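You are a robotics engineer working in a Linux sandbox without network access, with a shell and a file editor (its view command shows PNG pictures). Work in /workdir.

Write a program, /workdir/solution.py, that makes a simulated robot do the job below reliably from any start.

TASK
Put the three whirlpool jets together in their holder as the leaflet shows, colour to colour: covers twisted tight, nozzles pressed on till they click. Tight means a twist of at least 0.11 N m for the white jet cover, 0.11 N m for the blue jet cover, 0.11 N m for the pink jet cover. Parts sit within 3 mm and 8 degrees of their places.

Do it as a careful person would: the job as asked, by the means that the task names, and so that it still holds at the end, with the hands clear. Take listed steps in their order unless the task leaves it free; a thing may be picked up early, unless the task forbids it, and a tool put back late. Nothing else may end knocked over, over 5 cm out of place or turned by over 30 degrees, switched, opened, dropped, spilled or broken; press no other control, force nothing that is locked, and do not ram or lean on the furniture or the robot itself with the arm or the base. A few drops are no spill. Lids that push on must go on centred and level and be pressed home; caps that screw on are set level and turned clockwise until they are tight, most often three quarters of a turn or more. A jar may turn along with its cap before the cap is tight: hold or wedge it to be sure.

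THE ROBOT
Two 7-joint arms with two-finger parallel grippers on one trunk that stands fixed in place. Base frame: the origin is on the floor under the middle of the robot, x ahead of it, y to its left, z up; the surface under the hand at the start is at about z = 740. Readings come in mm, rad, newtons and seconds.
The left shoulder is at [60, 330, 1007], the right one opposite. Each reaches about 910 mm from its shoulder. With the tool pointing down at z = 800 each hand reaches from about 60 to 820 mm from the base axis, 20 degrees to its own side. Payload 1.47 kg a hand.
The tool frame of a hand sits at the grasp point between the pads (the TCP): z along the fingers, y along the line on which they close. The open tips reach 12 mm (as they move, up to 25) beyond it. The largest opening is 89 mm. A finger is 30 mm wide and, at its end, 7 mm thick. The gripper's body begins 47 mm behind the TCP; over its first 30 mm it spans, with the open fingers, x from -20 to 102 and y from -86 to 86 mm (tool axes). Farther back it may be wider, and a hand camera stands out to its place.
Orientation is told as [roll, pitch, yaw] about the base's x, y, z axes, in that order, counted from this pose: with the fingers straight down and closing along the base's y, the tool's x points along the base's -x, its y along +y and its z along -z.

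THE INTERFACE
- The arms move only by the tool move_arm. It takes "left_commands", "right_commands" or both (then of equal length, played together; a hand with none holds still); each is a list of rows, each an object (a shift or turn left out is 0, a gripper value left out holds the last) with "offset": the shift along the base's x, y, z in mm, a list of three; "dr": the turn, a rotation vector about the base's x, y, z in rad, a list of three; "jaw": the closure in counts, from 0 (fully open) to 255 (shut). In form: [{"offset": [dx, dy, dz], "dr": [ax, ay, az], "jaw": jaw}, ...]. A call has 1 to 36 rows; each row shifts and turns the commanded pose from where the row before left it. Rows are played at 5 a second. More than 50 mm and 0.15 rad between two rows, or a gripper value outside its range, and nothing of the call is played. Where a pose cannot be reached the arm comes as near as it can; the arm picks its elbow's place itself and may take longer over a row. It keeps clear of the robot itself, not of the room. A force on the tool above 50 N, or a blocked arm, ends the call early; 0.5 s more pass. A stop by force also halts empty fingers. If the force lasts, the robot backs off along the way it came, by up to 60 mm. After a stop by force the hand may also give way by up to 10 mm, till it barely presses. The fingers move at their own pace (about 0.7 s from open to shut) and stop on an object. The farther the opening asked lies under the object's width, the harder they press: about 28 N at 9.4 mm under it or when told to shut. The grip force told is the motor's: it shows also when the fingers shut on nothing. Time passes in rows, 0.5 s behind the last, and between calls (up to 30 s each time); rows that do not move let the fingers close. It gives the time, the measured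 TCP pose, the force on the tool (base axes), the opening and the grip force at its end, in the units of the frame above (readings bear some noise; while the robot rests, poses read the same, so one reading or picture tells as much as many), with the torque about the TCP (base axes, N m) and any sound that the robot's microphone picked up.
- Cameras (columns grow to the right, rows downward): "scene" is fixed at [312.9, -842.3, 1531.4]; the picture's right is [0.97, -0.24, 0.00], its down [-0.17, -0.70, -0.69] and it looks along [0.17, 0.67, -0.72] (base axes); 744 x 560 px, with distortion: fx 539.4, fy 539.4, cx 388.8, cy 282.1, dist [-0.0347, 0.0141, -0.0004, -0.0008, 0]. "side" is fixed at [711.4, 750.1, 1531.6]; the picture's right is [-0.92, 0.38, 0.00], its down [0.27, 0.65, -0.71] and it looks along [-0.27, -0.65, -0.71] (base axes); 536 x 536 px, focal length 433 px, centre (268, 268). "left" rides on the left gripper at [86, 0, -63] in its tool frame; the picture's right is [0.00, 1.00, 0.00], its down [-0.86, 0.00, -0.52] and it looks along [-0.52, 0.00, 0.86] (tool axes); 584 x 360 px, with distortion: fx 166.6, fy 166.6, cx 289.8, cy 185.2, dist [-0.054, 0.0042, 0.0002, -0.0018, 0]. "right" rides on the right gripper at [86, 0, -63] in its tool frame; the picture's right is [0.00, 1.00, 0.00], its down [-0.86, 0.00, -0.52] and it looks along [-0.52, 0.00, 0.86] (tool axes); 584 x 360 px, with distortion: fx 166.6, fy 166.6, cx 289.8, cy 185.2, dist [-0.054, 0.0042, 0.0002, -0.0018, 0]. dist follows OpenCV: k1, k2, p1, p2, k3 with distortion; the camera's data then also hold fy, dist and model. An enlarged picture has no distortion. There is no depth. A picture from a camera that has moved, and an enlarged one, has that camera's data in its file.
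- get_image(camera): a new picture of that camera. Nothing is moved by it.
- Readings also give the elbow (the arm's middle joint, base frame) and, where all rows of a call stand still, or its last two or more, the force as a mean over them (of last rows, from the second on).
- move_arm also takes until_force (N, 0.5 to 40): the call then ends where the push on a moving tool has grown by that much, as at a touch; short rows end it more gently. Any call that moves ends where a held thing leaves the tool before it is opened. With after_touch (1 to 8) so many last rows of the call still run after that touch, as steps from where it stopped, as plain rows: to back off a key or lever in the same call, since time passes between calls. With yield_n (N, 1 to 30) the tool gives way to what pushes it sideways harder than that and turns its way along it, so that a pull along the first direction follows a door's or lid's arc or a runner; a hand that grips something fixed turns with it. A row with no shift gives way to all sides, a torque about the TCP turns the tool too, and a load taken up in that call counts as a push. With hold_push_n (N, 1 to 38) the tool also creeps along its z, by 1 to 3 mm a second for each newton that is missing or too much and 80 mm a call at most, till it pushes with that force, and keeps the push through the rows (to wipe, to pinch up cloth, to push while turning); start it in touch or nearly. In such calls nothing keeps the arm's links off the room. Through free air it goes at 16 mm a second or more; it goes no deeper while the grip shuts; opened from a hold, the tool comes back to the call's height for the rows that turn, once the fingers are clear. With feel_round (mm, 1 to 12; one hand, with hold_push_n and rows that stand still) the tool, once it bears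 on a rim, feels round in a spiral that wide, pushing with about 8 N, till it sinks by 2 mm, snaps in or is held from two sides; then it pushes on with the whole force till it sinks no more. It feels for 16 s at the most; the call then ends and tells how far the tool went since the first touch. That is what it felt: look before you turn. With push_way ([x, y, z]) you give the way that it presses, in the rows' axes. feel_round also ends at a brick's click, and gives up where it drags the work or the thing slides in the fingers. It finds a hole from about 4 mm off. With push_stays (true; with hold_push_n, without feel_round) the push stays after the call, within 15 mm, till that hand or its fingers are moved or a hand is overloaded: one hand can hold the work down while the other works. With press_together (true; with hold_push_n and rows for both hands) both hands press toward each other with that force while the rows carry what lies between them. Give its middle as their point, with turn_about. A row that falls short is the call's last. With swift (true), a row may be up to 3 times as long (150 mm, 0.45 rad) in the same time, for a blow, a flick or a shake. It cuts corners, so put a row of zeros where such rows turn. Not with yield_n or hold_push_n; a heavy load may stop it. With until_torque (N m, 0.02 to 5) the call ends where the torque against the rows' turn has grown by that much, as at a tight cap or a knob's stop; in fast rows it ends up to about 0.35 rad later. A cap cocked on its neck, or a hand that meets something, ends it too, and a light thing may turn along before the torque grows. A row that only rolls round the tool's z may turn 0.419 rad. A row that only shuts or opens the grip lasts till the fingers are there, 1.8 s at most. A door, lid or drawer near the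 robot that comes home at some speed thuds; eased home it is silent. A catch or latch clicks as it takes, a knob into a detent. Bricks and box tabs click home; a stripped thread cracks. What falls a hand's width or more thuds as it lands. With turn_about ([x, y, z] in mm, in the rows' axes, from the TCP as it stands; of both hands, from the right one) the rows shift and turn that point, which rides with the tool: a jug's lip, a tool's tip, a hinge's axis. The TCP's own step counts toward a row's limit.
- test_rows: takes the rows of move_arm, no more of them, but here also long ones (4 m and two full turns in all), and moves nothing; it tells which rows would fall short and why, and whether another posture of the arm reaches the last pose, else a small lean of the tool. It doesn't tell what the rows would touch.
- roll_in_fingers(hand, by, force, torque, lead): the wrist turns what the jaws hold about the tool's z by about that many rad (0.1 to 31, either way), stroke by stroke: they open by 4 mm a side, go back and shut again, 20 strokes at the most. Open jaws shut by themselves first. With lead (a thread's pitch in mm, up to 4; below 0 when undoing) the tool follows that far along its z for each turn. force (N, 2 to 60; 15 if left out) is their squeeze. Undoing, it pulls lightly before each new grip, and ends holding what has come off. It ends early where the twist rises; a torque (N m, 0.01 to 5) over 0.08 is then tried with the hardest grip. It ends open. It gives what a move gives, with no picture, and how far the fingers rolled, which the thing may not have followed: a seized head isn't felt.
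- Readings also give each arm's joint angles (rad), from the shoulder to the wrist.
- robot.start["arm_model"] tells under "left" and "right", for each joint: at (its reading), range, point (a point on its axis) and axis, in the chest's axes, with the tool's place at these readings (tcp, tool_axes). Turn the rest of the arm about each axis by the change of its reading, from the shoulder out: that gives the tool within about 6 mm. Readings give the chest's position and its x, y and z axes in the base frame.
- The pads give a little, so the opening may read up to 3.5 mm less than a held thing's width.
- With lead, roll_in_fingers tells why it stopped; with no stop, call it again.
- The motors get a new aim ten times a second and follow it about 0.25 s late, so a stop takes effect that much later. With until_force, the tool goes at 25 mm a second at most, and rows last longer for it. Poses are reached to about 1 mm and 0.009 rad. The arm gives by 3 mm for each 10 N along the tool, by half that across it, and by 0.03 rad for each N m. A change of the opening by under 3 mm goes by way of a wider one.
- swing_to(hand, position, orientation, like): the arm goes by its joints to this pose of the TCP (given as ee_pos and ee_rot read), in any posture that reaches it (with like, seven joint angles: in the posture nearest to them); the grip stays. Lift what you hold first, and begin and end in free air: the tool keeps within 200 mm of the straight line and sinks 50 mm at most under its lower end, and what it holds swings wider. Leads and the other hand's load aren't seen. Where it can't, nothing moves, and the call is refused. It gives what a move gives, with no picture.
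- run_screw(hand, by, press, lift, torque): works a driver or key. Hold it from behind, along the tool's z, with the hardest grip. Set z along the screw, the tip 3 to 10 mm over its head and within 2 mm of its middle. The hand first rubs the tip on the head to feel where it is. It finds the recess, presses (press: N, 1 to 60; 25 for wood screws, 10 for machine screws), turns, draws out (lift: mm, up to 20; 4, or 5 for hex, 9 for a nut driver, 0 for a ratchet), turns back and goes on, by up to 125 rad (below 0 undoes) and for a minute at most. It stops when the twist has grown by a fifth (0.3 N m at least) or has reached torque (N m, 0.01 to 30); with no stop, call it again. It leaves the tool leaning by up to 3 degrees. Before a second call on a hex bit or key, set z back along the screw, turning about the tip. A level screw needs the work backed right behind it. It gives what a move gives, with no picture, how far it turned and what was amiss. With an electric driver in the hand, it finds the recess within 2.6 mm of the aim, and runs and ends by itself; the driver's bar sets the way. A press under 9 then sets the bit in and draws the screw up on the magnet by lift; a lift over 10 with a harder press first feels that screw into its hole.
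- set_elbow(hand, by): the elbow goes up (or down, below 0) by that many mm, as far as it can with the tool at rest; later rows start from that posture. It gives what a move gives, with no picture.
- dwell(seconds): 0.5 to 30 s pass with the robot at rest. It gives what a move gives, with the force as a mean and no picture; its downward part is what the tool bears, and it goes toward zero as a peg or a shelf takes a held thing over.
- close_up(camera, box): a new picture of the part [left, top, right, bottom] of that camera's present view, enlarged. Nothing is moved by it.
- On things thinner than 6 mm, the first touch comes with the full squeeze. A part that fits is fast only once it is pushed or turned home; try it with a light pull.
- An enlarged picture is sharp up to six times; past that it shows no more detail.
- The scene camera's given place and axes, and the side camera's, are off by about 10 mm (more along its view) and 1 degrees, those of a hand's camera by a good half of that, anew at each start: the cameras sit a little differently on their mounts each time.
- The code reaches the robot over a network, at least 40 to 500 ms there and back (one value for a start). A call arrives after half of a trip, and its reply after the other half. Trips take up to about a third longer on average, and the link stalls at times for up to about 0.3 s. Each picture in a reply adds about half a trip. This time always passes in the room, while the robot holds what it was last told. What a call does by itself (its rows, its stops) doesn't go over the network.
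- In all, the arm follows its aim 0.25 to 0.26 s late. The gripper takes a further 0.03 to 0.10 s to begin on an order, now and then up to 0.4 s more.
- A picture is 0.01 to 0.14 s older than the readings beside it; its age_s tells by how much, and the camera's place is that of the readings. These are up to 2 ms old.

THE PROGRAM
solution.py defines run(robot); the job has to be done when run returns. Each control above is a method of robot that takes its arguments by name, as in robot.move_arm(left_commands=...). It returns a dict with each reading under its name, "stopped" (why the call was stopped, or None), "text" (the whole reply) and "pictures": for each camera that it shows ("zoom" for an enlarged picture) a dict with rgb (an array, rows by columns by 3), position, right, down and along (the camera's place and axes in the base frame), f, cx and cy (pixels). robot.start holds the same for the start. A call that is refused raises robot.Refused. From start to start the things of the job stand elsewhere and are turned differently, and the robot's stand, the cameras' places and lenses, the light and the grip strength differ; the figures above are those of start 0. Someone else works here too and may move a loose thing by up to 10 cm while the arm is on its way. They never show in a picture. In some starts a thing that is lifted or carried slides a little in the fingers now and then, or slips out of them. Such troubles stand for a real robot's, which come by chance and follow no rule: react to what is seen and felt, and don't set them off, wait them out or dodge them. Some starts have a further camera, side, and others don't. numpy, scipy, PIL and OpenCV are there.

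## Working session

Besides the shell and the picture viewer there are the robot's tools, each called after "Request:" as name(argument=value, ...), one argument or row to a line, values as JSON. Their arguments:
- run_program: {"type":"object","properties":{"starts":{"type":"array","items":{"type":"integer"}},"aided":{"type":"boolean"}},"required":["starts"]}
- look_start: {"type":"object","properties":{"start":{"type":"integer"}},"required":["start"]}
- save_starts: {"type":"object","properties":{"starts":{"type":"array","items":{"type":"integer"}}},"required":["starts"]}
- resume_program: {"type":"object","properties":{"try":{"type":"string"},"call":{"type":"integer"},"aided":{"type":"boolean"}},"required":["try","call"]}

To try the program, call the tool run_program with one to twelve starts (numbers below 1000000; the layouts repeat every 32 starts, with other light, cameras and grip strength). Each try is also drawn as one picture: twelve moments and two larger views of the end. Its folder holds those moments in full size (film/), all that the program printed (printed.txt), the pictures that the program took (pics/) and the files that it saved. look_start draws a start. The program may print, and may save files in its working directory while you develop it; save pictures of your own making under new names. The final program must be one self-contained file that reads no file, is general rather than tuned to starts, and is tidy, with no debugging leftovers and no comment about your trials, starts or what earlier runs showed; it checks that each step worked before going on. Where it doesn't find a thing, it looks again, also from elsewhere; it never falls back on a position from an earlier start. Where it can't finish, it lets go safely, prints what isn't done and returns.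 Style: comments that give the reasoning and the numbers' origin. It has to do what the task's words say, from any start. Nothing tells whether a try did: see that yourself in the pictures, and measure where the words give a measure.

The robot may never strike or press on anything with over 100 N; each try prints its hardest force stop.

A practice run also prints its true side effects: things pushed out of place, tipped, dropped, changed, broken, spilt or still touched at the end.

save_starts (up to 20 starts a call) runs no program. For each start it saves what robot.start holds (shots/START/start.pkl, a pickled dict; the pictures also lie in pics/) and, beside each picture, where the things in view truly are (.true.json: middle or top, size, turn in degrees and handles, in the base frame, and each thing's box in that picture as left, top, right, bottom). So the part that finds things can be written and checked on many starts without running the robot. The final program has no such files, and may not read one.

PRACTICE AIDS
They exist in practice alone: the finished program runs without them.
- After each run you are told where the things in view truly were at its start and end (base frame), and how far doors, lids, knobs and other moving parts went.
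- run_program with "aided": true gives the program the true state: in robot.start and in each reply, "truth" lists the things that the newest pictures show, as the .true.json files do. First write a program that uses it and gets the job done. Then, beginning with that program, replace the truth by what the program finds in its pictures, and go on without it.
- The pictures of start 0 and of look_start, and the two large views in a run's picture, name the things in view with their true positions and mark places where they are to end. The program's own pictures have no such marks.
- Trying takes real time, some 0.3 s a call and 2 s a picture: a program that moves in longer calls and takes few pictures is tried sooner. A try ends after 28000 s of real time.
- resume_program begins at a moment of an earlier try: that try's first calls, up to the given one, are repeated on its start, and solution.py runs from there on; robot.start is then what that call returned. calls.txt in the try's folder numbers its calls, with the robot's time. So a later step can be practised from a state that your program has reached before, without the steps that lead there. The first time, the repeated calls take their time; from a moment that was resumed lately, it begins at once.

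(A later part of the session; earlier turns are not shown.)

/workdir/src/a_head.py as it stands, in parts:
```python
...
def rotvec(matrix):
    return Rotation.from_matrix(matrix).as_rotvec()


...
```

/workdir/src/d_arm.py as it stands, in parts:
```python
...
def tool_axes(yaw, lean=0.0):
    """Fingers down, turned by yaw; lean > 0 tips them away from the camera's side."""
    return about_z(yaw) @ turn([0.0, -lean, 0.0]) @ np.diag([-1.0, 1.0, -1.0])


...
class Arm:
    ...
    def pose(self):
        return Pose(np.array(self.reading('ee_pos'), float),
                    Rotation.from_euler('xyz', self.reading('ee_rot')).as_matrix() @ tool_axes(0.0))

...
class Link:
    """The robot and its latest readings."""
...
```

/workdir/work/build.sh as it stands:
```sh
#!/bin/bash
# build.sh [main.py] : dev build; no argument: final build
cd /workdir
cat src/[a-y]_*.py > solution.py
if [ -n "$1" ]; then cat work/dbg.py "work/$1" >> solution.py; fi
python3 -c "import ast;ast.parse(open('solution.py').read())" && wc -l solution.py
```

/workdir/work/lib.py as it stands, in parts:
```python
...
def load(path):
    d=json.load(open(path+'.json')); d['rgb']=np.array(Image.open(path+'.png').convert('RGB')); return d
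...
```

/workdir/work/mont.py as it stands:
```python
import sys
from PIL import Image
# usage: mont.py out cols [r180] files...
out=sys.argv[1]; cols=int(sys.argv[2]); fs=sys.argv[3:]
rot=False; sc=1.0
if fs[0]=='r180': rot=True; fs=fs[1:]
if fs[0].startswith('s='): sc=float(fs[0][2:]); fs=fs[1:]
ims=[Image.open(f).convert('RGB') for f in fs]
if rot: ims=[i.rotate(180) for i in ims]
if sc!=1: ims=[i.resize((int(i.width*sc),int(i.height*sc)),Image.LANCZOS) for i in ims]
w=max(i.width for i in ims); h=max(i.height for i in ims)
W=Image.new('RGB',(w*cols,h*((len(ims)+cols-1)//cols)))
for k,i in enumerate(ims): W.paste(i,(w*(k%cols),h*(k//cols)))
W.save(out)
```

View /workdir/work/a.png

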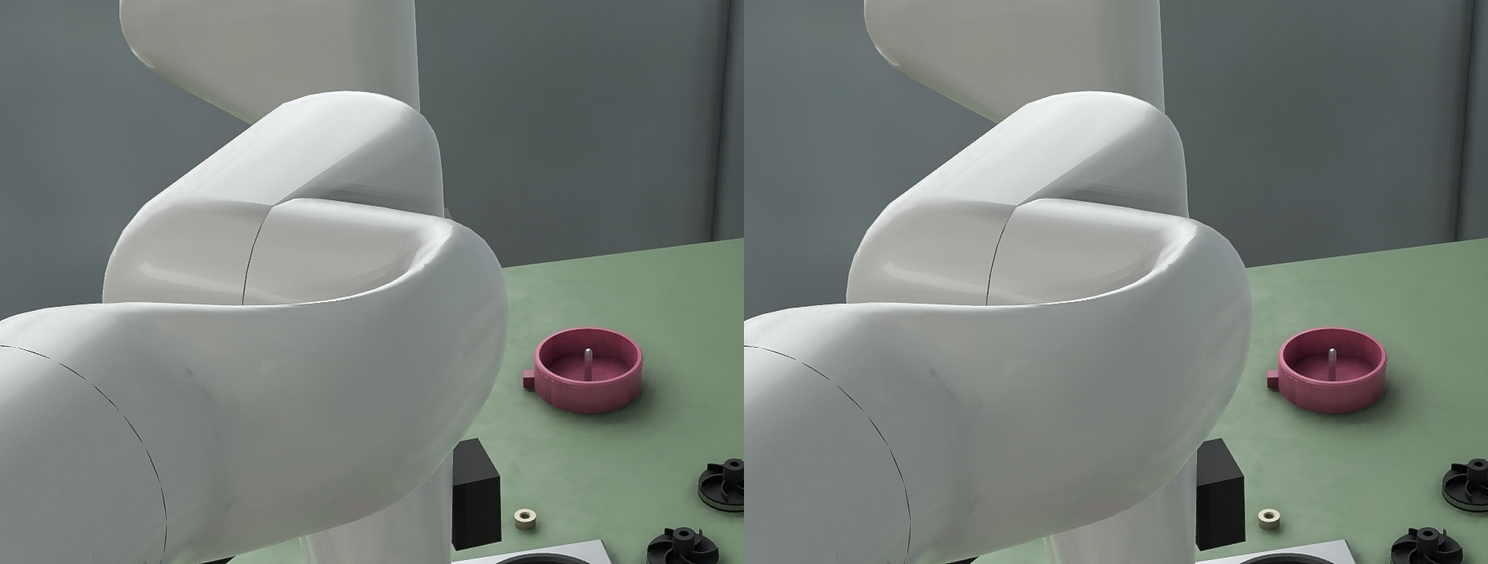

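View /workdir/start0/pics/000_scene.png

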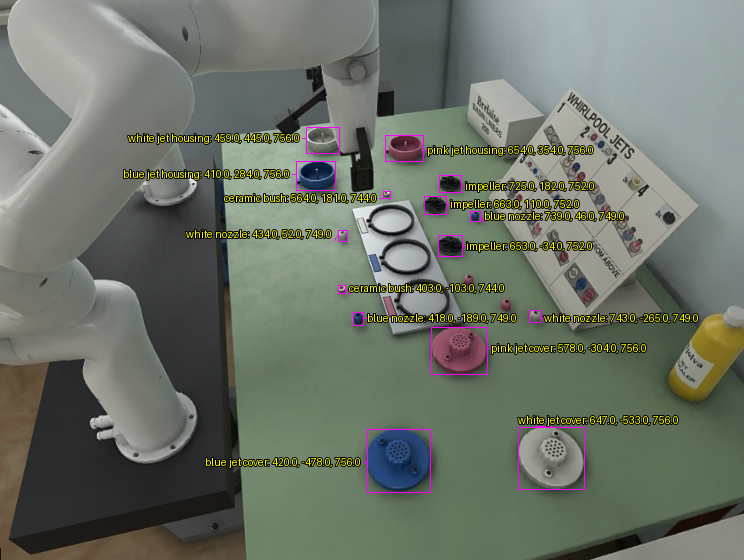

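```bash
cd /workdir/runs/006_start0/pics; python3 /workdir/work/mont.py /workdir/work/a.png 3 r180 017_left.png 018_zoom.png 020_left.png 021_zoom.png 024_left.png 025_zoom.png 027_left.png 028_zoom.png 045_right.png 046_zoom.png 052_right.png 056_zoom.png; cat /workdir/shots/0/pics/000_scene.true.json | head -50; cat ../calls.txt | head -20
```

```text
{"time_s": 0.0, "things": [{"name": "white jet housing", "centre": [459.0, 445.0, 756.0], "size": [88.0, 97.0, 32.0], "yaw": 57.0, "tilt": 0, "foot_top_z": [740.0, 772.0], "box": [306, 127, 339, 153]}, {"name": "ceramic bush", "centre": [564.0, 181.0, 744.0], "size": [16.0, 16.0, 8.0], "yaw": -5.0, "tilt": 0, "foot_top_z": [740.0, 748.0], "box": [383, 191, 390, 198]}, {"name": "impeller", "centre": [725.0, 182.0, 752.0], "size": [52.0, 52.0, 25.0], "yaw": -102.0, "tilt": 0, "foot_top_z": [740.0, 765.0], "box": [439, 175, 461, 192]}, {"name": "blue jet housing", "centre": [410.0, 284.0, 756.0], "size": [88.0, 97.0, 32.0], "yaw": -88.0, "tilt": 0, "foot_top_z": [740.0, 772.0], "box": [296, 161, 335, 190]}, {"name": "ceramic bush", "centre": [846.0, 159.0, 744.0], "size": [16.0, 16.0, 8.0], "yaw": -105.0, "tilt": 0, "foot_top_z": [740.0, 748.0]}, {"name": "impeller", "centre": [663.0, 110.0, 752.0], "size": [52.0, 52.0, 25.0], "yaw": 0.0, "tilt": 0, "foot_top_z": [740.0, 765.0], "box": [424, 196, 446, 214]}, {"name": "pink jet housing", "centre": [654.0, 354.0, 756.0], "size": [88.0, 97.0, 32.0], "yaw": -103.0, "tilt": 0, "foot_top_z": [740.0, 772.0], "box": [385, 135, 423, 161]}, {"name": "ceramic bush", "centre": [403.0, -103.0, 744.0], "size": [16.0, 16.0, 8.0], "yaw": 85.0, "tilt": 0, "foot_top_z": [740.0, 748.0], "box": [338, 285, 345, 293]}, {"name": "impeller", "centre": [653.0, -34.0, 752.0], "size": [52.0, 52.0, 25.0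], "yaw": -134.0, "tilt": 0, "foot_top_z": [740.0, 765.0], "box": [438, 235, 462, 256]}, {"name": "white jet cover", "centre": [647.0, -533.0, 756.0], "size": [98.0, 98.0, 32.0], "yaw": -125.0, "tilt": 0, "foot_top_z": [740.0, 772.0], "box": [518, 427, 584, 489]}, {"name": "white nozzle", "centre": [743.0, -265.0, 749.0], "size": [19.0, 19.0, 18.0], "yaw": -133.0, "tilt": 0, "foot_top_z": [740.0, 757.0], "box": [529, 310, 540, 322]}, {"name": "white nozzle", "centre": [434.0, 52.0, 749.0], "size": [19.0, 19.0, 18.0], "yaw": 46.0, "tilt": 0, "foot_top_z": [740.0, 757.0], "box": [338, 230, 347, 241]}, {"name": "blue jet cover", "centre": [420.0, -478.0, 756.0], "size": [98.0, 98.0, 32.0], "yaw": 122.0, "tilt": 0, "foot_top_z": [740.0, 772.0], "box": [367, 429, 430, 492]}, {"name": "blue nozzle", "centre": [418.0, -189.0, 749.0], "size": [19.0, 19.0, 18.0], "yaw": 35.0, "tilt": 0, "foot_top_z": [740.0, 757.0], "box": [353, 312, 363, 325]}, {"name": "blue nozzle", "centre": [739.0, 46.0, 749.0], "size": [19.0, 19.0, 18.0], "yaw": -12.0, "tilt": 0, "foot_top_z": [740.0, 757.0], "box": [470, 211, 480, 221]}, {"name": "pink jet cover", "centre": [578.0, -304.0, 756.0], "size": [98.0, 98.0, 32.0], "yaw": 33.0, "tilt": 0, "foot_top_z": [740.0, 772.0], "box": [431, 327, 487, 374]}]}1 3.1 s move_arm
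2 5.6 s move_arm
3 5.9 s close_up
4 8.1 s move_arm
5 8.4 s close_up
6 11.7 s move_arm
7 12.1 s close_up
8 15.7 s move_arm
9 16.1 s close_up
10 18.5 s move_arm
11 18.8 s close_up
12 24.2 s move_arm
13 24.5 s get_image
14 25.0 s close_up
15 27.5 s move_arm
16 27.8 s get_image
17 28.3 s close_up
18 30.8 s move_arm
19 31.1 s get_image
20 31.6 s close_up
```

View /workdir/work/a.png

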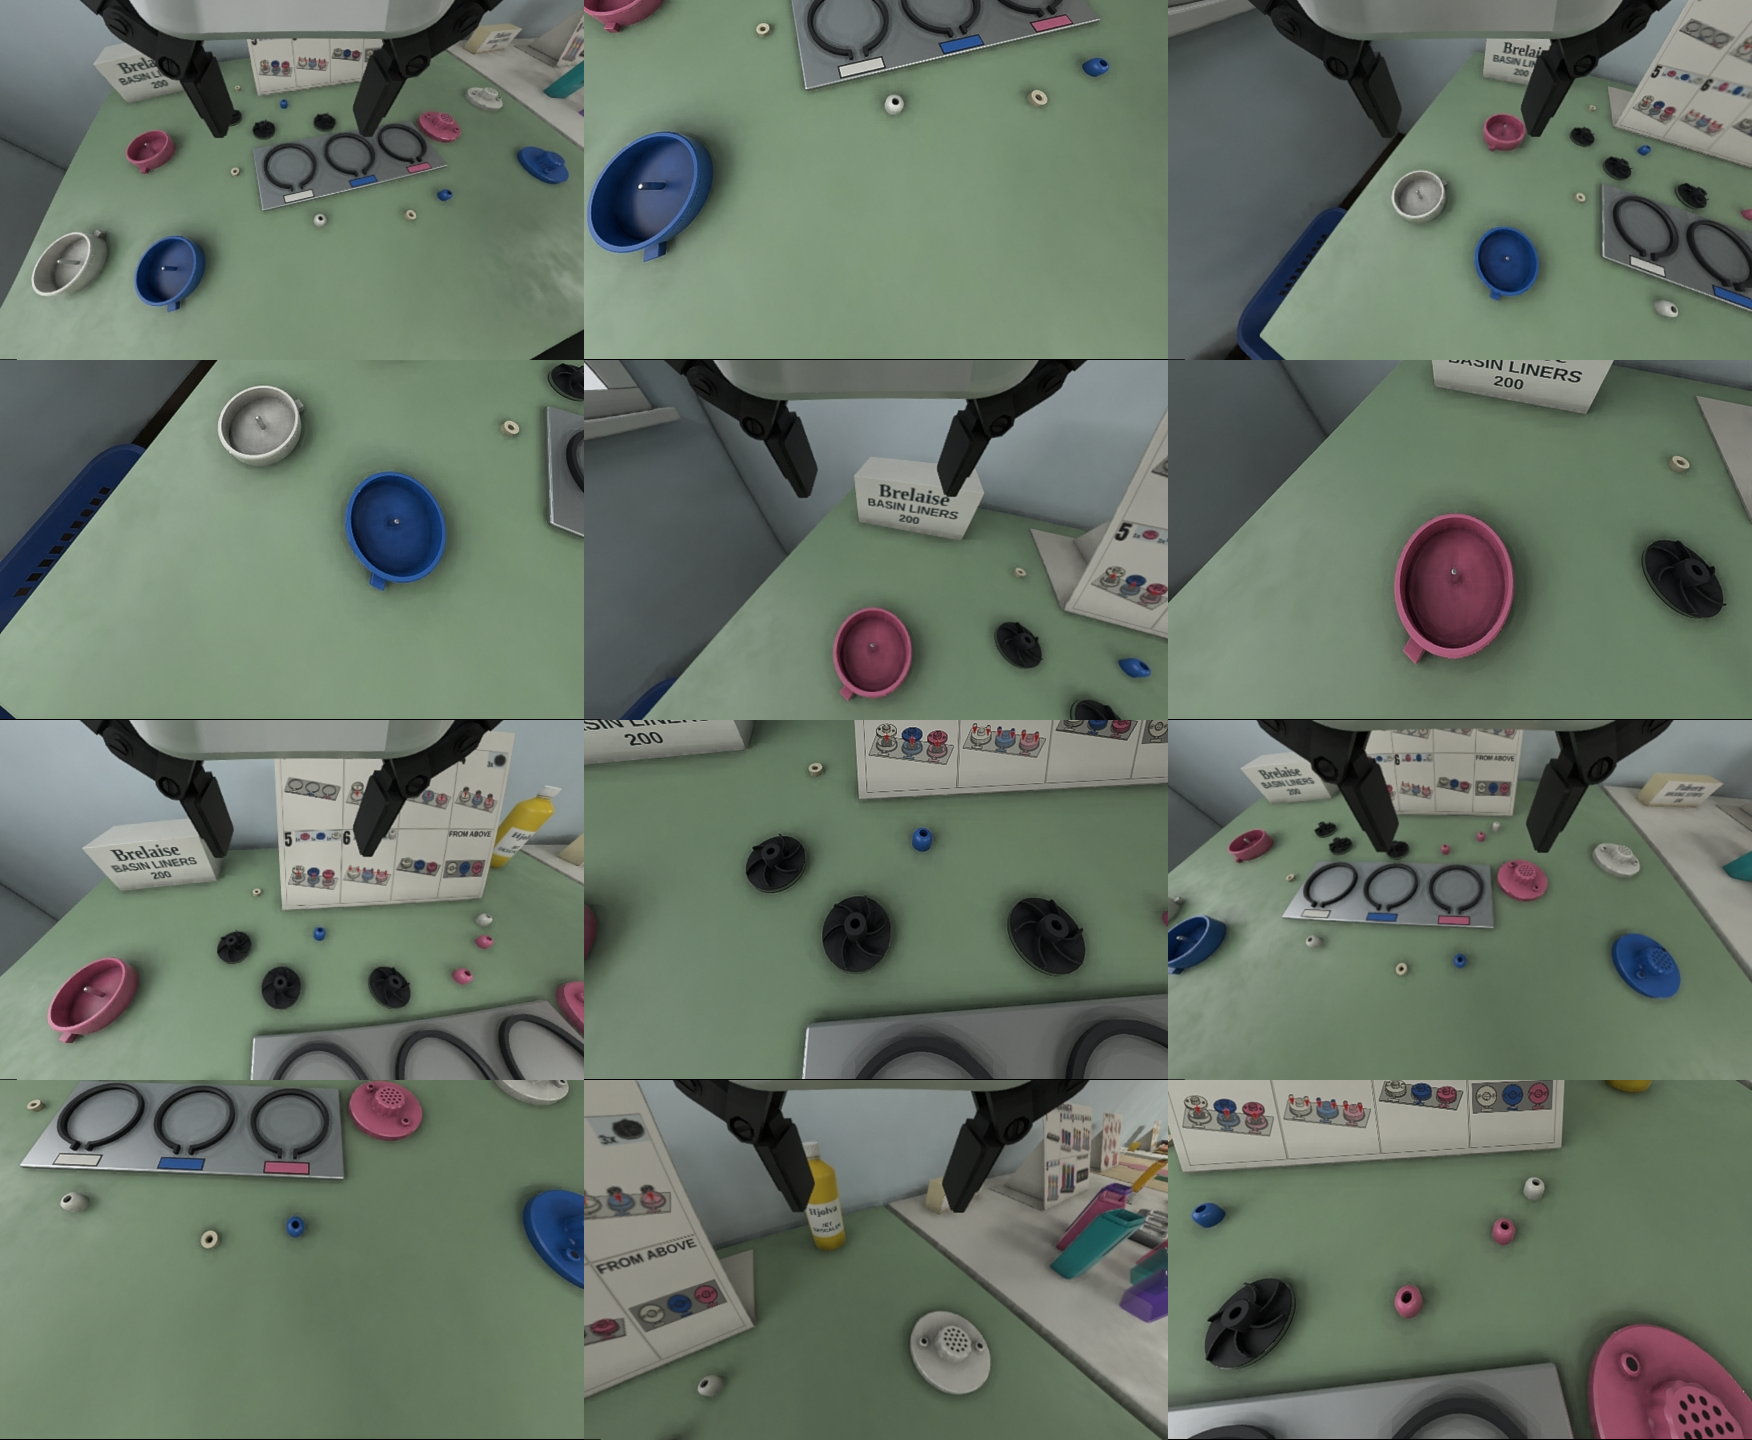

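```bash
cd /workdir; cat > work/t3.py <<'E'
import pickle,numpy as np,sys
s,log=pickle.load(open(sys.argv[1]+'/log.pkl','rb'))
cmd={h:np.array(s[h+'_ee_pos']) for h in('left','right')}
for i,(n,a,r,p) in enumerate(log):
    if n=='move_arm':
        h='left' if 'left_commands' in a else 'right'
        rows=a[h+'_commands']
        for w in rows: cmd[h]=cmd[h]+np.array(w.get('offset',[0,0,0]))
        print(i+1,h[0],len(rows),round(r['clock'],1),np.round(np.array(r[h+'_ee_pos'])-cmd[h],1),[l[:150] for l in r['text'].split('\n') if not l.startswith(('clock','left_','right_','chest'))])
    elif h+'_ee_pos' in r: print('   ',n,np.round(np.array(r[h+'_ee_pos'])-cmd[h],1))
print(log[0][2]['text'])
print(log[2][2].keys())
E
python3 work/t3.py runs/006_start0 | cut -c1-260 | tail -62
```

```text
1 r 9 3.1 [ 0.1  0.3 -0. ] ["right joints allow a turn about the tool's z of: [6.283, -1.571]"]
2 l 8 5.6 [ 0.3 -0.6  0.2] ["left joints allow a turn about the tool's z of: [0.349, -6.283]"]
4 l 5 8.1 [0.3 0.  0.4] ["left joints allow a turn about the tool's z of: [0.349, -6.283]"]
6 l 11 11.7 [-0.1  0.2  0.5] ["left joints allow a turn about the tool's z of: [1.571, -5.061]"]
8 l 12 15.7 [-0.2  0.5  0.3] ["left joints allow a turn about the tool's z of: [2.967, -3.665]"]
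10 l 6 18.5 [-0.   0.   0.1] ["left joints allow a turn about the tool's z of: [3.84, -4.014]"]
12 l 21 24.2 [-0.8  0.6  0.4] ["left joints allow a turn about the tool's z of: [0.175, -5.76]"]
15 l 8 27.5 [-1.1  1.1  0.6] ["left joints allow a turn about the tool's z of: [0.349, -5.934]"]
18 l 8 30.8 [-0.5  1.3 -0.4] ["left joints allow a turn about the tool's z of: [0.175, -6.283]"]
21 l 9 34.3 [-1.5  1.1 -0.7] ["left joints allow a turn about the tool's z of: [0.175, -6.283]"]
24 l 14 38.8 [-2.7 -0.1 -1.1] ["left joints allow a turn about the tool's z of: [1.571, -6.283]"]
25 r 12 42.0 [-0.7  1.2  0.1] ["right joints allow a turn about the tool's z of: [5.585, -1.047]"]
27 r 5 44.5 [-0.2  1.  -0.2] ["right joints allow a turn about the tool's z of: [5.585, -1.047]"]
29 r 11 48.1 [ 0.3 -0.1 -0.8] ["right joints allow a turn about the tool's z of: [4.363, -2.269]"]
31 r 13 52.1 [ 0.4 -0.5 -0.6] ["right joints allow a turn about the tool's z of: [2.793, -3.665]"]
33 r 6 54.7 [-0.   0.  -0.6] ["right joints allow a turn about the tool's z of: [3.316, -4.014]"]
35 r 21 60.5 [ 0.6 -0.4 -0.8] ["right joints allow a turn about the tool's z of: [5.76, -1.047]"]
38 r 8 63.9 [ 0.1 -0.6 -1.2] ["right joints allow a turn about the tool's z of: [5.76, -1.047]"]
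41 r 8 67.2 [ 0.1  0.4 -1.4] ["right joints allow a turn about the tool's z of: [5.76, -0.698]"]
44 r 9 70.7 [ 0.3 -0.8 -2.3] ["right joints allow a turn about the tool's z of: [5.585, -0.698]"]
47 l 10 74.4 [-0.9  0.4 -0.6] ["left joints allow a turn about the tool's z of: [0.349, -5.585]"]
48 r 9 77.0 [ 0.8 -1.  -3.5] ["right joints allow a turn about the tool's z of: [5.934, -1.047]"]
49 l 2 78.2 [-0.7  0.3 -0.7] ["left joints allow a turn about the tool's z of: [0.349, -5.585]"]
51 l 13 82.1 [-0.6  0.5  0.1] ["left joints allow a turn about the tool's z of: [1.92, -4.014]"]
clock: 3.1
left_ee_pos: [426.4, 180.3, 1036.8]
left_ee_rot: [0.0, 0.0, -0.002]
left_contact_force: [0.5, -0.2, 0.6]
left_moment: [-0.01, -0.06, 0.01]
left_finger_gap: 88.9
left_grasp_force: 0.1
left_joint angles: [0.684, -0.293, -0.258, 2.129, -0.077, 1.297, -2.686]
left_elbow: [41.2, 361.9, 1304.5]
right_ee_pos: [340.1, -429.7, 960.0]
right_ee_rot: [-0.002, 0.0, -0.798]
right_contact_force: [-0.3, 0.7, -0.7]
right_moment: [-0.01, 0.0, 0.03]
right_finger_gap: 89.0
right_grasp_force: 0.2
right_joint angles: [0.742, -0.981, -0.843, 2.546, -0.679, 1.419, -2.04]
right_elbow: [-78.1, -509.0, 1199.7]
right joints allow a turn about the tool's z of: [6.283, -1.571]
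chest position: [-0.0, -0.0, 1007.1]
chest axes: [[1.0, -0.0001, 0.0], [0.0001, 1.0, -0.0001], [0.0, 0.0001, 1.0]]
dict_keys(['stopped', 'text', '3.11 times; it has an f, cx and cy of its own'])
```

```bash
cd /workdir; cat > work/t3.py <<'E'
import pickle,numpy as np,sys
for d in sys.argv[1:]:
  s,log=pickle.load(open(d+'/log.pkl','rb'))
  last={h:np.array(s[h+'_ee_pos']) for h in('left','right')}
  out={'left':[],'right':[]}
  for i,(n,a,r,p) in enumerate(log):
    if n=='move_arm':
        h='left' if 'left_commands' in a else 'right'
        rows=a[h+'_commands']
        D=sum(np.array(w.get('offset',[0,0,0.])) for w in rows)
        pre=last[h]
        e=np.array(r[h+'_ee_pos'])-pre-D
        o='right' if h=='left' else 'left'
        dr=np.array(r[o+'_ee_pos'])-last[o]
        out[h].append('%d:n%d(%.1f %.1f %.1f)%s'%(i+1,len(rows),*e,' other(%.1f %.1f %.1f)'%tuple(dr) if np.abs(dr).max()>.35 else ''))
        for q in last: last[q]=np.array(r[q+'_ee_pos'])
  print(d)
  for h in out: print(' ',' '.join(out[h]))
E
python3 work/t3.py runs/006_start{4,10,13}
```

```text
runs/006_start4
  2:n7(-1.3 0.9 0.6) other(0.0 -0.4 0.9) 4:n5(-0.5 -0.4 -0.7) 6:n11(1.8 -0.6 -0.2) 8:n13(0.6 0.3 -0.1) 10:n6(0.6 0.3 0.2) 12:n21(-0.6 0.3 -0.3) 15:n8(-2.2 2.5 -0.3) 16:n2(0.5 -1.2 -0.2) 19:n8(4.4 -0.5 1.2) 20:n2(0.1 0.1 -0.0) 23:n9(-5.3 -0.3 -2.3) 24:n2(1.6 0.6 0.6) 27:n13(0.8 -1.0 0.1) 50:n10(0.7 -0.1 -2.6) other(0.0 -0.6 0.1) 51:n2(0.0 -0.1 1.4) other(-0.1 0.5 0.0) 53:n2(0.0 -0.0 0.6) 55:n13(-0.1 0.8 1.7)
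  1:n9(-2.6 1.4 -0.3) 28:n13(-0.3 1.3 0.4) 30:n5(1.2 -1.0 -1.2) 32:n11(0.7 -0.7 0.0) 34:n13(0.5 0.2 -0.3) 36:n6(-0.8 -0.4 0.6) 38:n21(0.8 -0.9 -1.8) 41:n8(-0.7 1.2 2.3) 44:n8(0.2 0.0 -0.4) 47:n9(0.5 -0.5 0.4) 52:n9(0.5 -0.3 -0.2)
runs/006_start10
  2:n7(0.9 2.1 0.6) other(0.4 0.2 0.1) 4:n5(-1.4 -0.5 -1.0) 6:n11(-0.2 -1.1 1.2) 8:n13(0.6 -0.6 -0.6) 10:n6(-0.8 1.5 0.5) 12:n22(-0.5 -1.2 -0.5) 15:n9(-1.1 1.1 0.6) 18:n8(1.4 -1.1 -1.3) 21:n9(-4.0 -2.4 0.5) 22:n2(1.2 0.0 0.3) 25:n15(-1.1 2.5 -2.7) other(-0.3 0.4 -0.3) 26:n2(0.4 1.1 0.7) 49:n10(1.3 -1.2 -1.0) other(-0.2 -0.8 0.1) 51:n2(0.7 1.0 1.0) 53:n13(1.2 0.0 2.0) 54:n2(-0.5 0.4 -0.2)
  1:n7(0.1 1.5 0.7) 27:n11(0.0 -2.5 -1.3) other(0.4 -0.1 0.0) 29:n5(-0.5 0.8 -0.5) 31:n11(-0.0 0.2 0.2) other(0.1 -0.2 -0.4) 33:n12(0.4 0.0 0.5) 35:n6(-1.7 -0.1 -1.3) 37:n21(0.0 0.4 0.9) 40:n9(1.5 -2.3 0.5) 43:n8(-1.0 3.1 0.2) 46:n9(0.0 -0.5 -0.1) 50:n9(0.1 0.4 2.5)
runs/006_start13
  2:n8(-1.6 -2.7 2.0) other(0.5 0.5 0.1) 3:n2(0.2 1.0 -0.6) 5:n5(0.5 2.8 -1.0) 6:n2(-0.2 -0.3 -0.4) 8:n11(1.2 -1.1 0.3) 10:n12(0.4 0.2 -0.2) 12:n6(-0.9 -0.9 -0.3) 14:n21(1.3 -0.1 -0.0) 17:n9(-1.2 0.7 -1.3) 20:n8(-0.9 -1.2 -0.5) 23:n8(1.9 0.3 2.8) 26:n15(0.0 0.2 -0.1) 50:n10(-0.6 -0.2 -0.6) other(0.4 0.2 0.5) 53:n2(0.1 -0.1 0.0) 55:n13(0.2 0.4 0.1)
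  1:n8(-0.2 1.1 0.0) 27:n12(-0.5 -1.4 0.8) other(0.5 0.0 0.3) 29:n5(-0.6 -1.2 -1.4) 31:n11(0.4 2.2 -0.3) 33:n13(0.6 -0.4 0.1) 35:n6(-1.0 -0.4 0.7) 37:n21(-0.1 1.5 -1.3) 40:n9(-2.2 0.9 -2.7) 41:n2(0.6 0.3 1.3) 44:n8(1.1 1.8 0.4) 47:n9(-3.0 -2.1 -2.1) 51:n10(1.3 -4.9 0.2) other(-0.1 0.4 0.2) 52:n2(0.0 1.6 0.7)
```

```bash
cd /workdir; cat > work/t3.py <<'E'
import pickle,numpy as np,sys
np.set_printoptions(suppress=True,linewidth=200)
for d in sys.argv[1:]:
  s,log=pickle.load(open(d+'/log.pkl','rb'))
  for H in ('left','right'):
   cmd=np.array(s[H+'_ee_pos']); j=np.array(s[H+'_joint angles']); t=0
   for i,(n,a,r,p) in enumerate(log):
    if n=='move_arm' and H+'_commands' in a:
        rows=a[H+'_commands']
        D=sum(np.array(w.get('offset',[0,0,0.])) for w in rows); cmd=cmd+D
        j2=np.array(r[H+'_joint angles'])
        print(i+1,H[0],len(rows),np.round(D,1),'cum',np.round(np.array(r[H+'_ee_pos'])-cmd,1),np.round(j2-j,3), 'short' in r['text']); j=j2
E
python3 work/t3.py runs/006_start{4,13}
```

```text
2 l 7 [ 109.6 -137.5  -83.4] cum [-1.4  0.9  0.5] [ 0.054  0.581  0.053 -0.372  0.153 -0.192 -0.016] False
4 l 5 [  -8.2    4.6 -110.2] cum [-1.9  0.5 -0.2] [-0.028  0.105  0.037  0.196  0.028 -0.299 -0.017] False
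6 l 11 [ 0.5 -0.1  0.1] cum [-0.1 -0.1 -0.5] [ 0.169  0.022 -0.184 -0.009  0.084  0.006  1.186] False
8 l 13 [-0.3  0.2  0.2] cum [ 0.6  0.2 -0.5] [ 0.233  0.046 -0.255 -0.005  0.133  0.022  1.311] False
10 l 6 [-26.6  14.7  10.1] cum [ 1.1  0.5 -0.4] [ 0.028 -0.313  0.086  0.549  0.181 -0.808 -0.19 ] False
12 l 21 [-29.8  51.3  90.3] cum [ 0.5  0.7 -0.6] [-0.262 -0.15   0.131 -0.361 -0.508  0.984 -2.381] False
15 l 8 [ -0.1 279.8   0.1] cum [-1.7  3.2 -1. ] [-0.276 -0.178 -0.354  0.112 -0.172  0.018  0.136] False
16 l 2 [ 2.  -2.7  0.5] cum [-1.2  2.  -1.2] [ 0.007  0.007  0.005 -0.005  0.005  0.     0.004] False
19 l 8 [259.8   0.4  -9.9] cum [3.2 1.5 0. ] [-0.215  0.878  0.099 -0.829  0.564 -0.105 -0.347] False
20 l 2 [-4.7  1.3 -1.1] cum [3.3 1.7 0. ] [ 0.007 -0.017 -0.001  0.028 -0.004 -0.014 -0.004] False
23 l 9 [ -20. -280.    0.] cum [-2.   1.4 -2.3] [ 0.346 -0.048  0.123  0.033 -0.103 -0.036  0.061] False
24 l 2 [5.2 0.2 2.3] cum [-0.4  2.1 -1.7] [-0.019  0.018  0.009 -0.037  0.005  0.017 -0.014] False
27 l 13 [-360.4  290.2   19.6] cum [ 0.4  1.  -1.6] [-0.253 -1.354 -0.136  1.094 -0.729  0.344  0.737] False
50 l 10 [ 109.4 -309.8  -60.2] cum [ 1.4  1.3 -4.2] [ 0.61   0.774  0.091 -0.319  0.464 -0.372 -0.407] False
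51 l 2 [-2.2  0.1  2.3] cum [ 1.4  1.2 -2.8] [ 0.    -0.01   0.003  0.    -0.007  0.009  0.019] False
53 l 2 [ 0.   0.  -0.5] cum [ 1.5  1.4 -2.4] [-0.001  0.     0.     0.     0.     0.    -0.001] False
55 l 13 [-0.  -0.  -0.5] cum [ 1.4  2.2 -0.8] [-0.063 -0.003  0.063  0.    -0.002  0.005  1.56 ] False
1 r 9 [ -97.4 -277.9 -104.7] cum [-2.6  1.4 -0.3] [-0.771 -0.62   0.054  0.581 -0.387  0.009  0.41 ] False
28 r 13 [190.7 366.5   0.3] cum [-2.9  2.1  0.7] [ 2.002  0.545 -1.203 -0.808  0.255 -0.21  -0.361] False
30 r 5 [  -8.    -5.5 -110.3] cum [-1.7  1.1 -0.6] [ 0.047 -0.117 -0.115  0.185 -0.15  -0.255  0.094] False
32 r 11 [ 0.  -0.   0.3] cum [-1.1  0.4 -0.5] [-0.002 -0.003  0.004 -0.003 -0.006  0.006  1.248] False
34 r 13 [-0.2  0.2  0.1] cum [-0.6  0.6 -0.9] [ 0.021  0.013 -0.026  0.     0.023 -0.007  1.382] False
36 r 6 [-26.4 -14.7  10.2] cum [-1.4  0.2 -0.3] [-0.288  0.37   0.069  0.558 -0.143 -0.866  0.159] False
38 r 21 [-34.2 -57.1  88.8] cum [-0.6 -0.7 -2.1] [-0.375 -0.757  0.781 -0.393 -0.21   1.358 -2.646] False
41 r 8 [  -0.2 -279.6    0.6] cum [-1.2  0.5  0.2] [-0.723 -0.154  0.12   0.103 -0.075  0.106  0.096] False
44 r 8 [260.1  -0.1 -10.4] cum [-1.   0.5 -0.2] [ 0.796  0.007 -0.485 -0.799 -0.282 -0.164 -0.194] False
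47 r 9 [-20.  279.9  -0.1] cum [-0.5 -0.   0.3] [ 0.431 -0.012  0.01  -0.016 -0.014  0.014  0.002] False
52 r 9 [-300.9  -59.8   10.7] cum [-0.1 -0.4  0.2] [-0.785 -0.031  0.578  0.964  0.337  0.159  0.18 ] False
2 l 8 [ 151.  -157.   -98.1] cum [-1.6 -3.   2. ] [-0.003  0.763  0.065 -0.649  0.155 -0.097 -0.056] False
3 l 2 [ 1.6  3.  -2. ] cum [-1.4 -2.   1.4] [-0.007 -0.002  0.001  0.008  0.    -0.009 -0.016] False
5 l 5 [  -8.6    4.8 -109.8] cum [-0.9  0.8  0.4] [ 0.014  0.065 -0.005  0.231  0.03  -0.29  -0.024] False
6 l 2 [-0.7 -3.4  1.4] cum [-1.1  0.5 -0. ] [ 0.003  0.002  0.002 -0.007 -0.002  0.005  0.007] False
8 l 11 [0.1 0.1 0.1] cum [ 0.1 -0.6  0.2] [ 0.175  0.036 -0.218 -0.018  0.148  0.027  1.166] False
10 l 12 [-0.4  0.4  0. ] cum [ 0.5 -0.5  0. ] [ 0.199  0.068 -0.264 -0.001  0.198  0.036  1.279] False
12 l 6 [-26.   15.8  10.1] cum [-0.4 -1.3 -0.2] [ 0.07  -0.345  0.128  0.614  0.261 -0.843 -0.288] False
14 l 21 [-36.6  54.1  90.1] cum [ 0.9 -1.4 -0.2] [-0.403 -0.152  0.279 -0.328 -0.677  0.906 -2.269] False
17 l 9 [ -0.4 280.3   0.1] cum [-0.3 -0.8 -1.5] [-0.316 -0.208 -0.243  0.239 -0.07  -0.045  0.056] False
20 l 8 [260.2  -0.   -9.5] cum [-1.2 -1.9 -2. ] [-0.159  0.798  0.032 -0.955  0.304 -0.009 -0.135] False
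23 l 8 [ -29.  -276.3    0.5] cum [ 0.8 -1.6  0.8] [ 0.314  0.033  0.097 -0.09  -0.07   0.024  0.032] False
26 l 15 [-401.1  338.    19.4] cum [ 0.8 -1.5  0.7] [-0.178 -1.531 -0.246  1.478 -0.639  0.187  0.644] False
50 l 10 [ 109.7 -310.   -60.4] cum [ 0.7 -1.8  0.1] [ 0.583  0.737  0.135 -0.32   0.419 -0.354 -0.361] False
53 l 2 [-0.1  0.1 -0. ] cum [ 0.8 -1.4  0.2] [ 0.    -0.002  0.     0.002  0.    -0.002  0.   ] False
55 l 13 [-0.1 -0.  -0.1] cum [ 1.  -1.   0.3] [-0.058  0.002  0.056 -0.002  0.004  0.005  1.57 ] False
1 r 8 [ -85.6 -248.2  -43.2] cum [-0.2  1.1  0. ] [-0.721 -0.483  0.062  0.349 -0.274  0.128  0.366] False
27 r 12 [240.2 316.   -0. ] cum [-0.2  0.1  1. ] [ 1.942  0.356 -1.164 -0.929  0.087 -0.098 -0.272] False
29 r 5 [  -9.2   -3.7 -110.4] cum [-0.8 -1.1 -0.4] [ 0.023 -0.086 -0.122  0.199 -0.115 -0.259  0.077] False
31 r 11 [0.3 0.5 0.3] cum [-0.4  1.1 -0.7] [ 0.131  0.096 -0.173  0.004  0.153 -0.057  1.164] False
33 r 13 [ 0.  -0.5  0.3] cum [ 0.2  0.7 -0.5] [-0.009 -0.003  0.009 -0.002 -0.005  0.002  1.401] False
35 r 6 [-27.9 -11.7  10.1] cum [-0.8  0.3  0.1] [-0.179  0.361 -0.04   0.579 -0.194 -0.868  0.208] False
37 r 21 [-33.2 -60.6  88.9] cum [-0.9  1.8 -1.2] [-0.526 -0.663  0.906 -0.399 -0.169  1.304 -2.702] False
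40 r 9 [   0.2 -280.5    0.4] cum [-3.1  2.7 -3.9] [-0.602 -0.072  0.028  0.008 -0.049  0.04   0.028] False
41 r 2 [ 2.5 -1.8  3.4] cum [-2.5  3.  -2.5] [ 0.017  0.013 -0.004 -0.024  0.006  0.016 -0.007] False
44 r 8 [259.8  -0.1 -10.5] cum [-1.4  4.9 -2.2] [ 0.927 -0.184 -0.459 -0.997 -0.29  -0.058 -0.246] False
47 r 9 [-20.5 279.3  -0.4] cum [-4.4  2.8 -4.2] [ 0.264  0.026  0.061  0.198 -0.019 -0.029  0.082] False
51 r 10 [-349.1  -10.1   11.4] cum [-2.7 -1.9 -3.5] [-0.894  0.053  0.681  1.165  0.352  0.116  0.202] False
52 r 2 [-0.4  5.2  0.1] cum [-2.7 -0.3 -2.8] [ 0.014  0.007  0.    -0.001  0.004 -0.012  0.013] False
```

```bash
cd /workdir; cat > work/dbg.py <<'E'


# ---- development only
import pickle as _pk, traceback as _tb, time as _tm
_LOG=[]; _DBG=open('debug.txt','w')
def dbg(*a):
    print(*[np.round(x,2).tolist() if isinstance(x,np.ndarray) else round(x,3) if isinstance(x,float) else x for x in a],file=_DBG,flush=True)
_call0=Link.call
def _call(self,name,**a):
    r=_call0(self,name,**a)
    _LOG.append((name,a,{k:v for k,v in r.items() if k!='pictures'},list(r.get('pictures',{}))))
    if r.get('pictures'): dbg('  #%d pic %s'%(len(_LOG),name))
    elif 'left_ee_pos' in r:
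        h=a.get('hand') or ('left' if 'left_commands' in a else 'right')
        extra=[l for l in r['text'].split('\n') if not l.startswith(('clock','left_','right_','chest')) and 'joints allow' not in l]
        o={k:v for k,v in a.items() if 'commands' not in k}
        dbg('  #%d t%.0f %s n%d %s p%s r%s F%s M%s gap %.1f/%.0f j7 %.2f %s'%(len(_LOG),r['clock'],h[0],len(a.get(h+'_commands',[])),o or '',r[h+'_ee_pos'],r[h+'_ee_rot'],r.get(h+'_mean force',r[h+'_contact_force']),r[h+'_moment'][2],r[h+'_finger_gap'],r[h+'_grasp_force'],r[h+'_joint angles'][6],' | '.join(extra)[:400]))
    return r
Link.call=_call
def _save(robot):
    _pk.dump(({k:v for k,v in robot.start.items() if k!='pictures'},_LOG),open('log.pkl','wb'))
E
cat > work/m2.py <<'E'
def run(robot):
  try:
    link=Link(robot); L,R=link.arms
    cmd={a.name:a.pose.p.copy() for a in link.arms}
    def mv(tag,d,n=1,rest=1):
        rows={a.name+'_commands':[{'offset':[d[0]/n,a.side*d[1]/n,d[2]/n]} for _ in range(n)]+[{'offset':[0,0,0]}]*rest for a in link.arms}
        _call0(link,'move_arm',**rows)
        for a in link.arms: cmd[a.name]+=[d[0],a.side*d[1],d[2]]
        rep(tag+str(d))
    def rep(tag):
        dbg(tag,*[np.round(a.pose.p-cmd[a.name],1) for a in link.arms],*[np.round(1000*rotvec(a.pose.R@tool_axes(0).T)) for a in link.arms])
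    mv('go',[130,40,-170],6)
    for k in range(2): link.reply=robot.dwell(seconds=1.0); rep('dwell')
    for k in range(2): mv('zero',[0,0,0],1,2)
    for rep_ in range(2):
        mv('far',[0,250,0],7); mv('zero',[0,0,0],1,4); mv('back',[0,-250,0],7); mv('zero',[0,0,0],1,4)
    mv('far',[-200,0,0],6); mv('back',[200,0,0],6); mv('zero',[0,0,0],1,4)
    mv('far',[0,0,60],3); mv('back',[0,0,-60],3); mv('zero',[0,0,0],1,4)
    mv('far',[0,0,10],5); mv('back',[0,0,-10],5)
    for ax in range(3):
        for s in (1,-1):
            for k in range(5):
                d=[0,0,0]; d[ax]=s*0.6; mv('s',d,1,0)
    for k in range(4):
        mv('w',[2,0,0],1,0); mv('w',[-2,0,0],1,0)
  finally: _save(robot)
E
bash work/build.sh m2.py
```

```text
697 solution.py
```

Request:
run_program(
  starts=[4,13],
)

```text
start 4: the program ran to its end; ended at 66 s after 59 calls; force stops 0; side effects: none; picture: runs/007_start4/film.png
truly, at the start (base frame, mm): white jet housing middle [567.0, 473.0, 756.0], turned 107.0 degrees; ceramic bush middle [668.0, -68.0, 744.0], turned -179.0 degrees; impeller middle [446.0, 62.0, 752.0], turned -67.0 degrees; blue jet housing middle [443.0, 333.0, 756.0], turned 107.0 degrees; ceramic bush middle [443.0, 173.0, 744.0], turned 88.0 degrees; impeller middle [655.0, 57.0, 752.0], turned -155.0 degrees; pink jet housing middle [703.0, 356.0, 756.0], turned 13.0 degrees; ceramic bush middle [782.0, 238.0, 744.0], turned 67.0 degrees; impeller middle [691.0, 220.0, 752.0], turned -167.0 degrees; white jet cover middle [647.0, -392.0, 756.0], turned 78.0 degrees; white nozzle middle [748.0, -279.0, 749.0], turned -176.0 degrees; white nozzle middle [685.0, -131.0, 749.0], turned 16.0 degrees; blue jet cover middle [483.0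, -466.0, 756.0], turned 157.0 degrees; blue nozzle middle [714.0, -71.0, 749.0], turned -171.0 degrees; blue nozzle middle [688.0, -241.0, 749.0], turned -82.0 degrees; pink jet cover middle [331.0, -240.0, 756.0], turned -4.0 degrees
truly, at the end (base frame, mm): white jet housing middle [567.0, 473.0, 756.0], turned 107.0 degrees; ceramic bush middle [668.0, -68.0, 744.0], turned -179.0 degrees; impeller middle [446.0, 62.0, 752.0], turned -67.0 degrees; blue jet housing middle [443.0, 333.0, 756.0], turned 107.0 degrees; ceramic bush middle [443.0, 173.0, 744.0], turned 88.0 degrees; impeller middle [655.0, 57.0, 752.0], turned -155.0 degrees; pink jet housing middle [703.0, 356.0, 756.0], turned 13.0 degrees; ceramic bush middle [782.0, 238.0, 744.0], turned 67.0 degrees; impeller middle [691.0, 220.0, 752.0], turned -167.0 degrees; white jet cover middle [647.0, -392.0, 756.0], turned 78.0 degrees; white nozzle middle [748.0, -279.0, 749.0], turned -176.0 degrees; white nozzle middle [685.0, -131.0, 749.0], turned 16.0 degrees; blue jet cover middle [483.0, -466.0, 756.0], turned 157.0 degrees; blue nozzle middle [714.0, -71.0, 749.0], turned -171.0 degrees; blue nozzle middle [688.0, -241.0, 749.0], turned -82.0 degrees; pink jet cover middle [331.0, -240.0, 756.0], turned -4.0 degrees

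start 13: the program ran to its end; ended at 72 s after 59 calls; force stops 0; side effects: none; picture: runs/007_start13/film.png
truly, at the start (base frame, mm): white jet housing middle [707.0, 451.0, 756.0], turned 9.0 degrees; ceramic bush middle [692.0, -24.0, 744.0], turned -34.0 degrees; impeller middle [572.0, 296.0, 752.0], turned 86.0 degrees; blue jet housing middle [403.0, 327.0, 756.0], turned 137.0 degrees; ceramic bush middle [744.0, -21.0, 744.0], turned -34.0 degrees; impeller middle [639.0, 214.0, 752.0], turned 22.0 degrees; pink jet housing middle [842.0, 296.0, 756.0], turned 39.0 degrees; ceramic bush middle [774.0, -125.0, 744.0], turned 76.0 degrees; impeller middle [457.0, 120.0, 752.0], turned -44.0 degrees; white jet cover middle [722.0, -425.0, 756.0], turned -30.0 degrees; white nozzle middle [722.0, -253.0, 749.0], turned -155.0 degrees; white nozzle middle [718.0, 121.0, 749.0], turned -80.0 degrees; blue jet cover middle [530.0, -559.0, 756.0], turned -69.0 degrees; blue nozzle middle [431.0, -80.0, 749.0], turned -18.0 degrees; blue nozzle middle [829.0, -101.0, 749.0], turned 28.0 degrees; pink jet cover middle [430.0, -359.0, 756.0], turned 121.0 degrees
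truly, at the end (base frame, mm): white jet housing middle [707.0, 451.0, 756.0], turned 9.0 degrees; ceramic bush middle [692.0, -24.0, 744.0], turned -34.0 degrees; impeller middle [572.0, 296.0, 752.0], turned 86.0 degrees; blue jet housing middle [403.0, 327.0, 756.0], turned 137.0 degrees; ceramic bush middle [744.0, -21.0, 744.0], turned -34.0 degrees; impeller middle [639.0, 214.0, 752.0], turned 22.0 degrees; pink jet housing middle [842.0, 296.0, 756.0], turned 39.0 degrees; ceramic bush middle [774.0, -125.0, 744.0], turned 76.0 degrees; impeller middle [457.0, 120.0, 752.0], turned -44.0 degrees; white jet cover middle [722.0, -425.0, 756.0], turned -30.0 degrees; white nozzle middle [722.0, -253.0, 749.0], turned -155.0 degrees; white nozzle middle [718.0, 121.0, 749.0], turned -80.0 degrees; blue jet cover middle [530.0, -559.0, 756.0], turned -69.0 degrees; blue nozzle middle [431.0, -80.0, 749.0], turned -18.0 degrees; blue nozzle middle [829.0, -101.0, 749.0], turned 28.0 degrees; pink jet cover middle [430.0, -359.0, 756.0], turned 121.0 degrees
```

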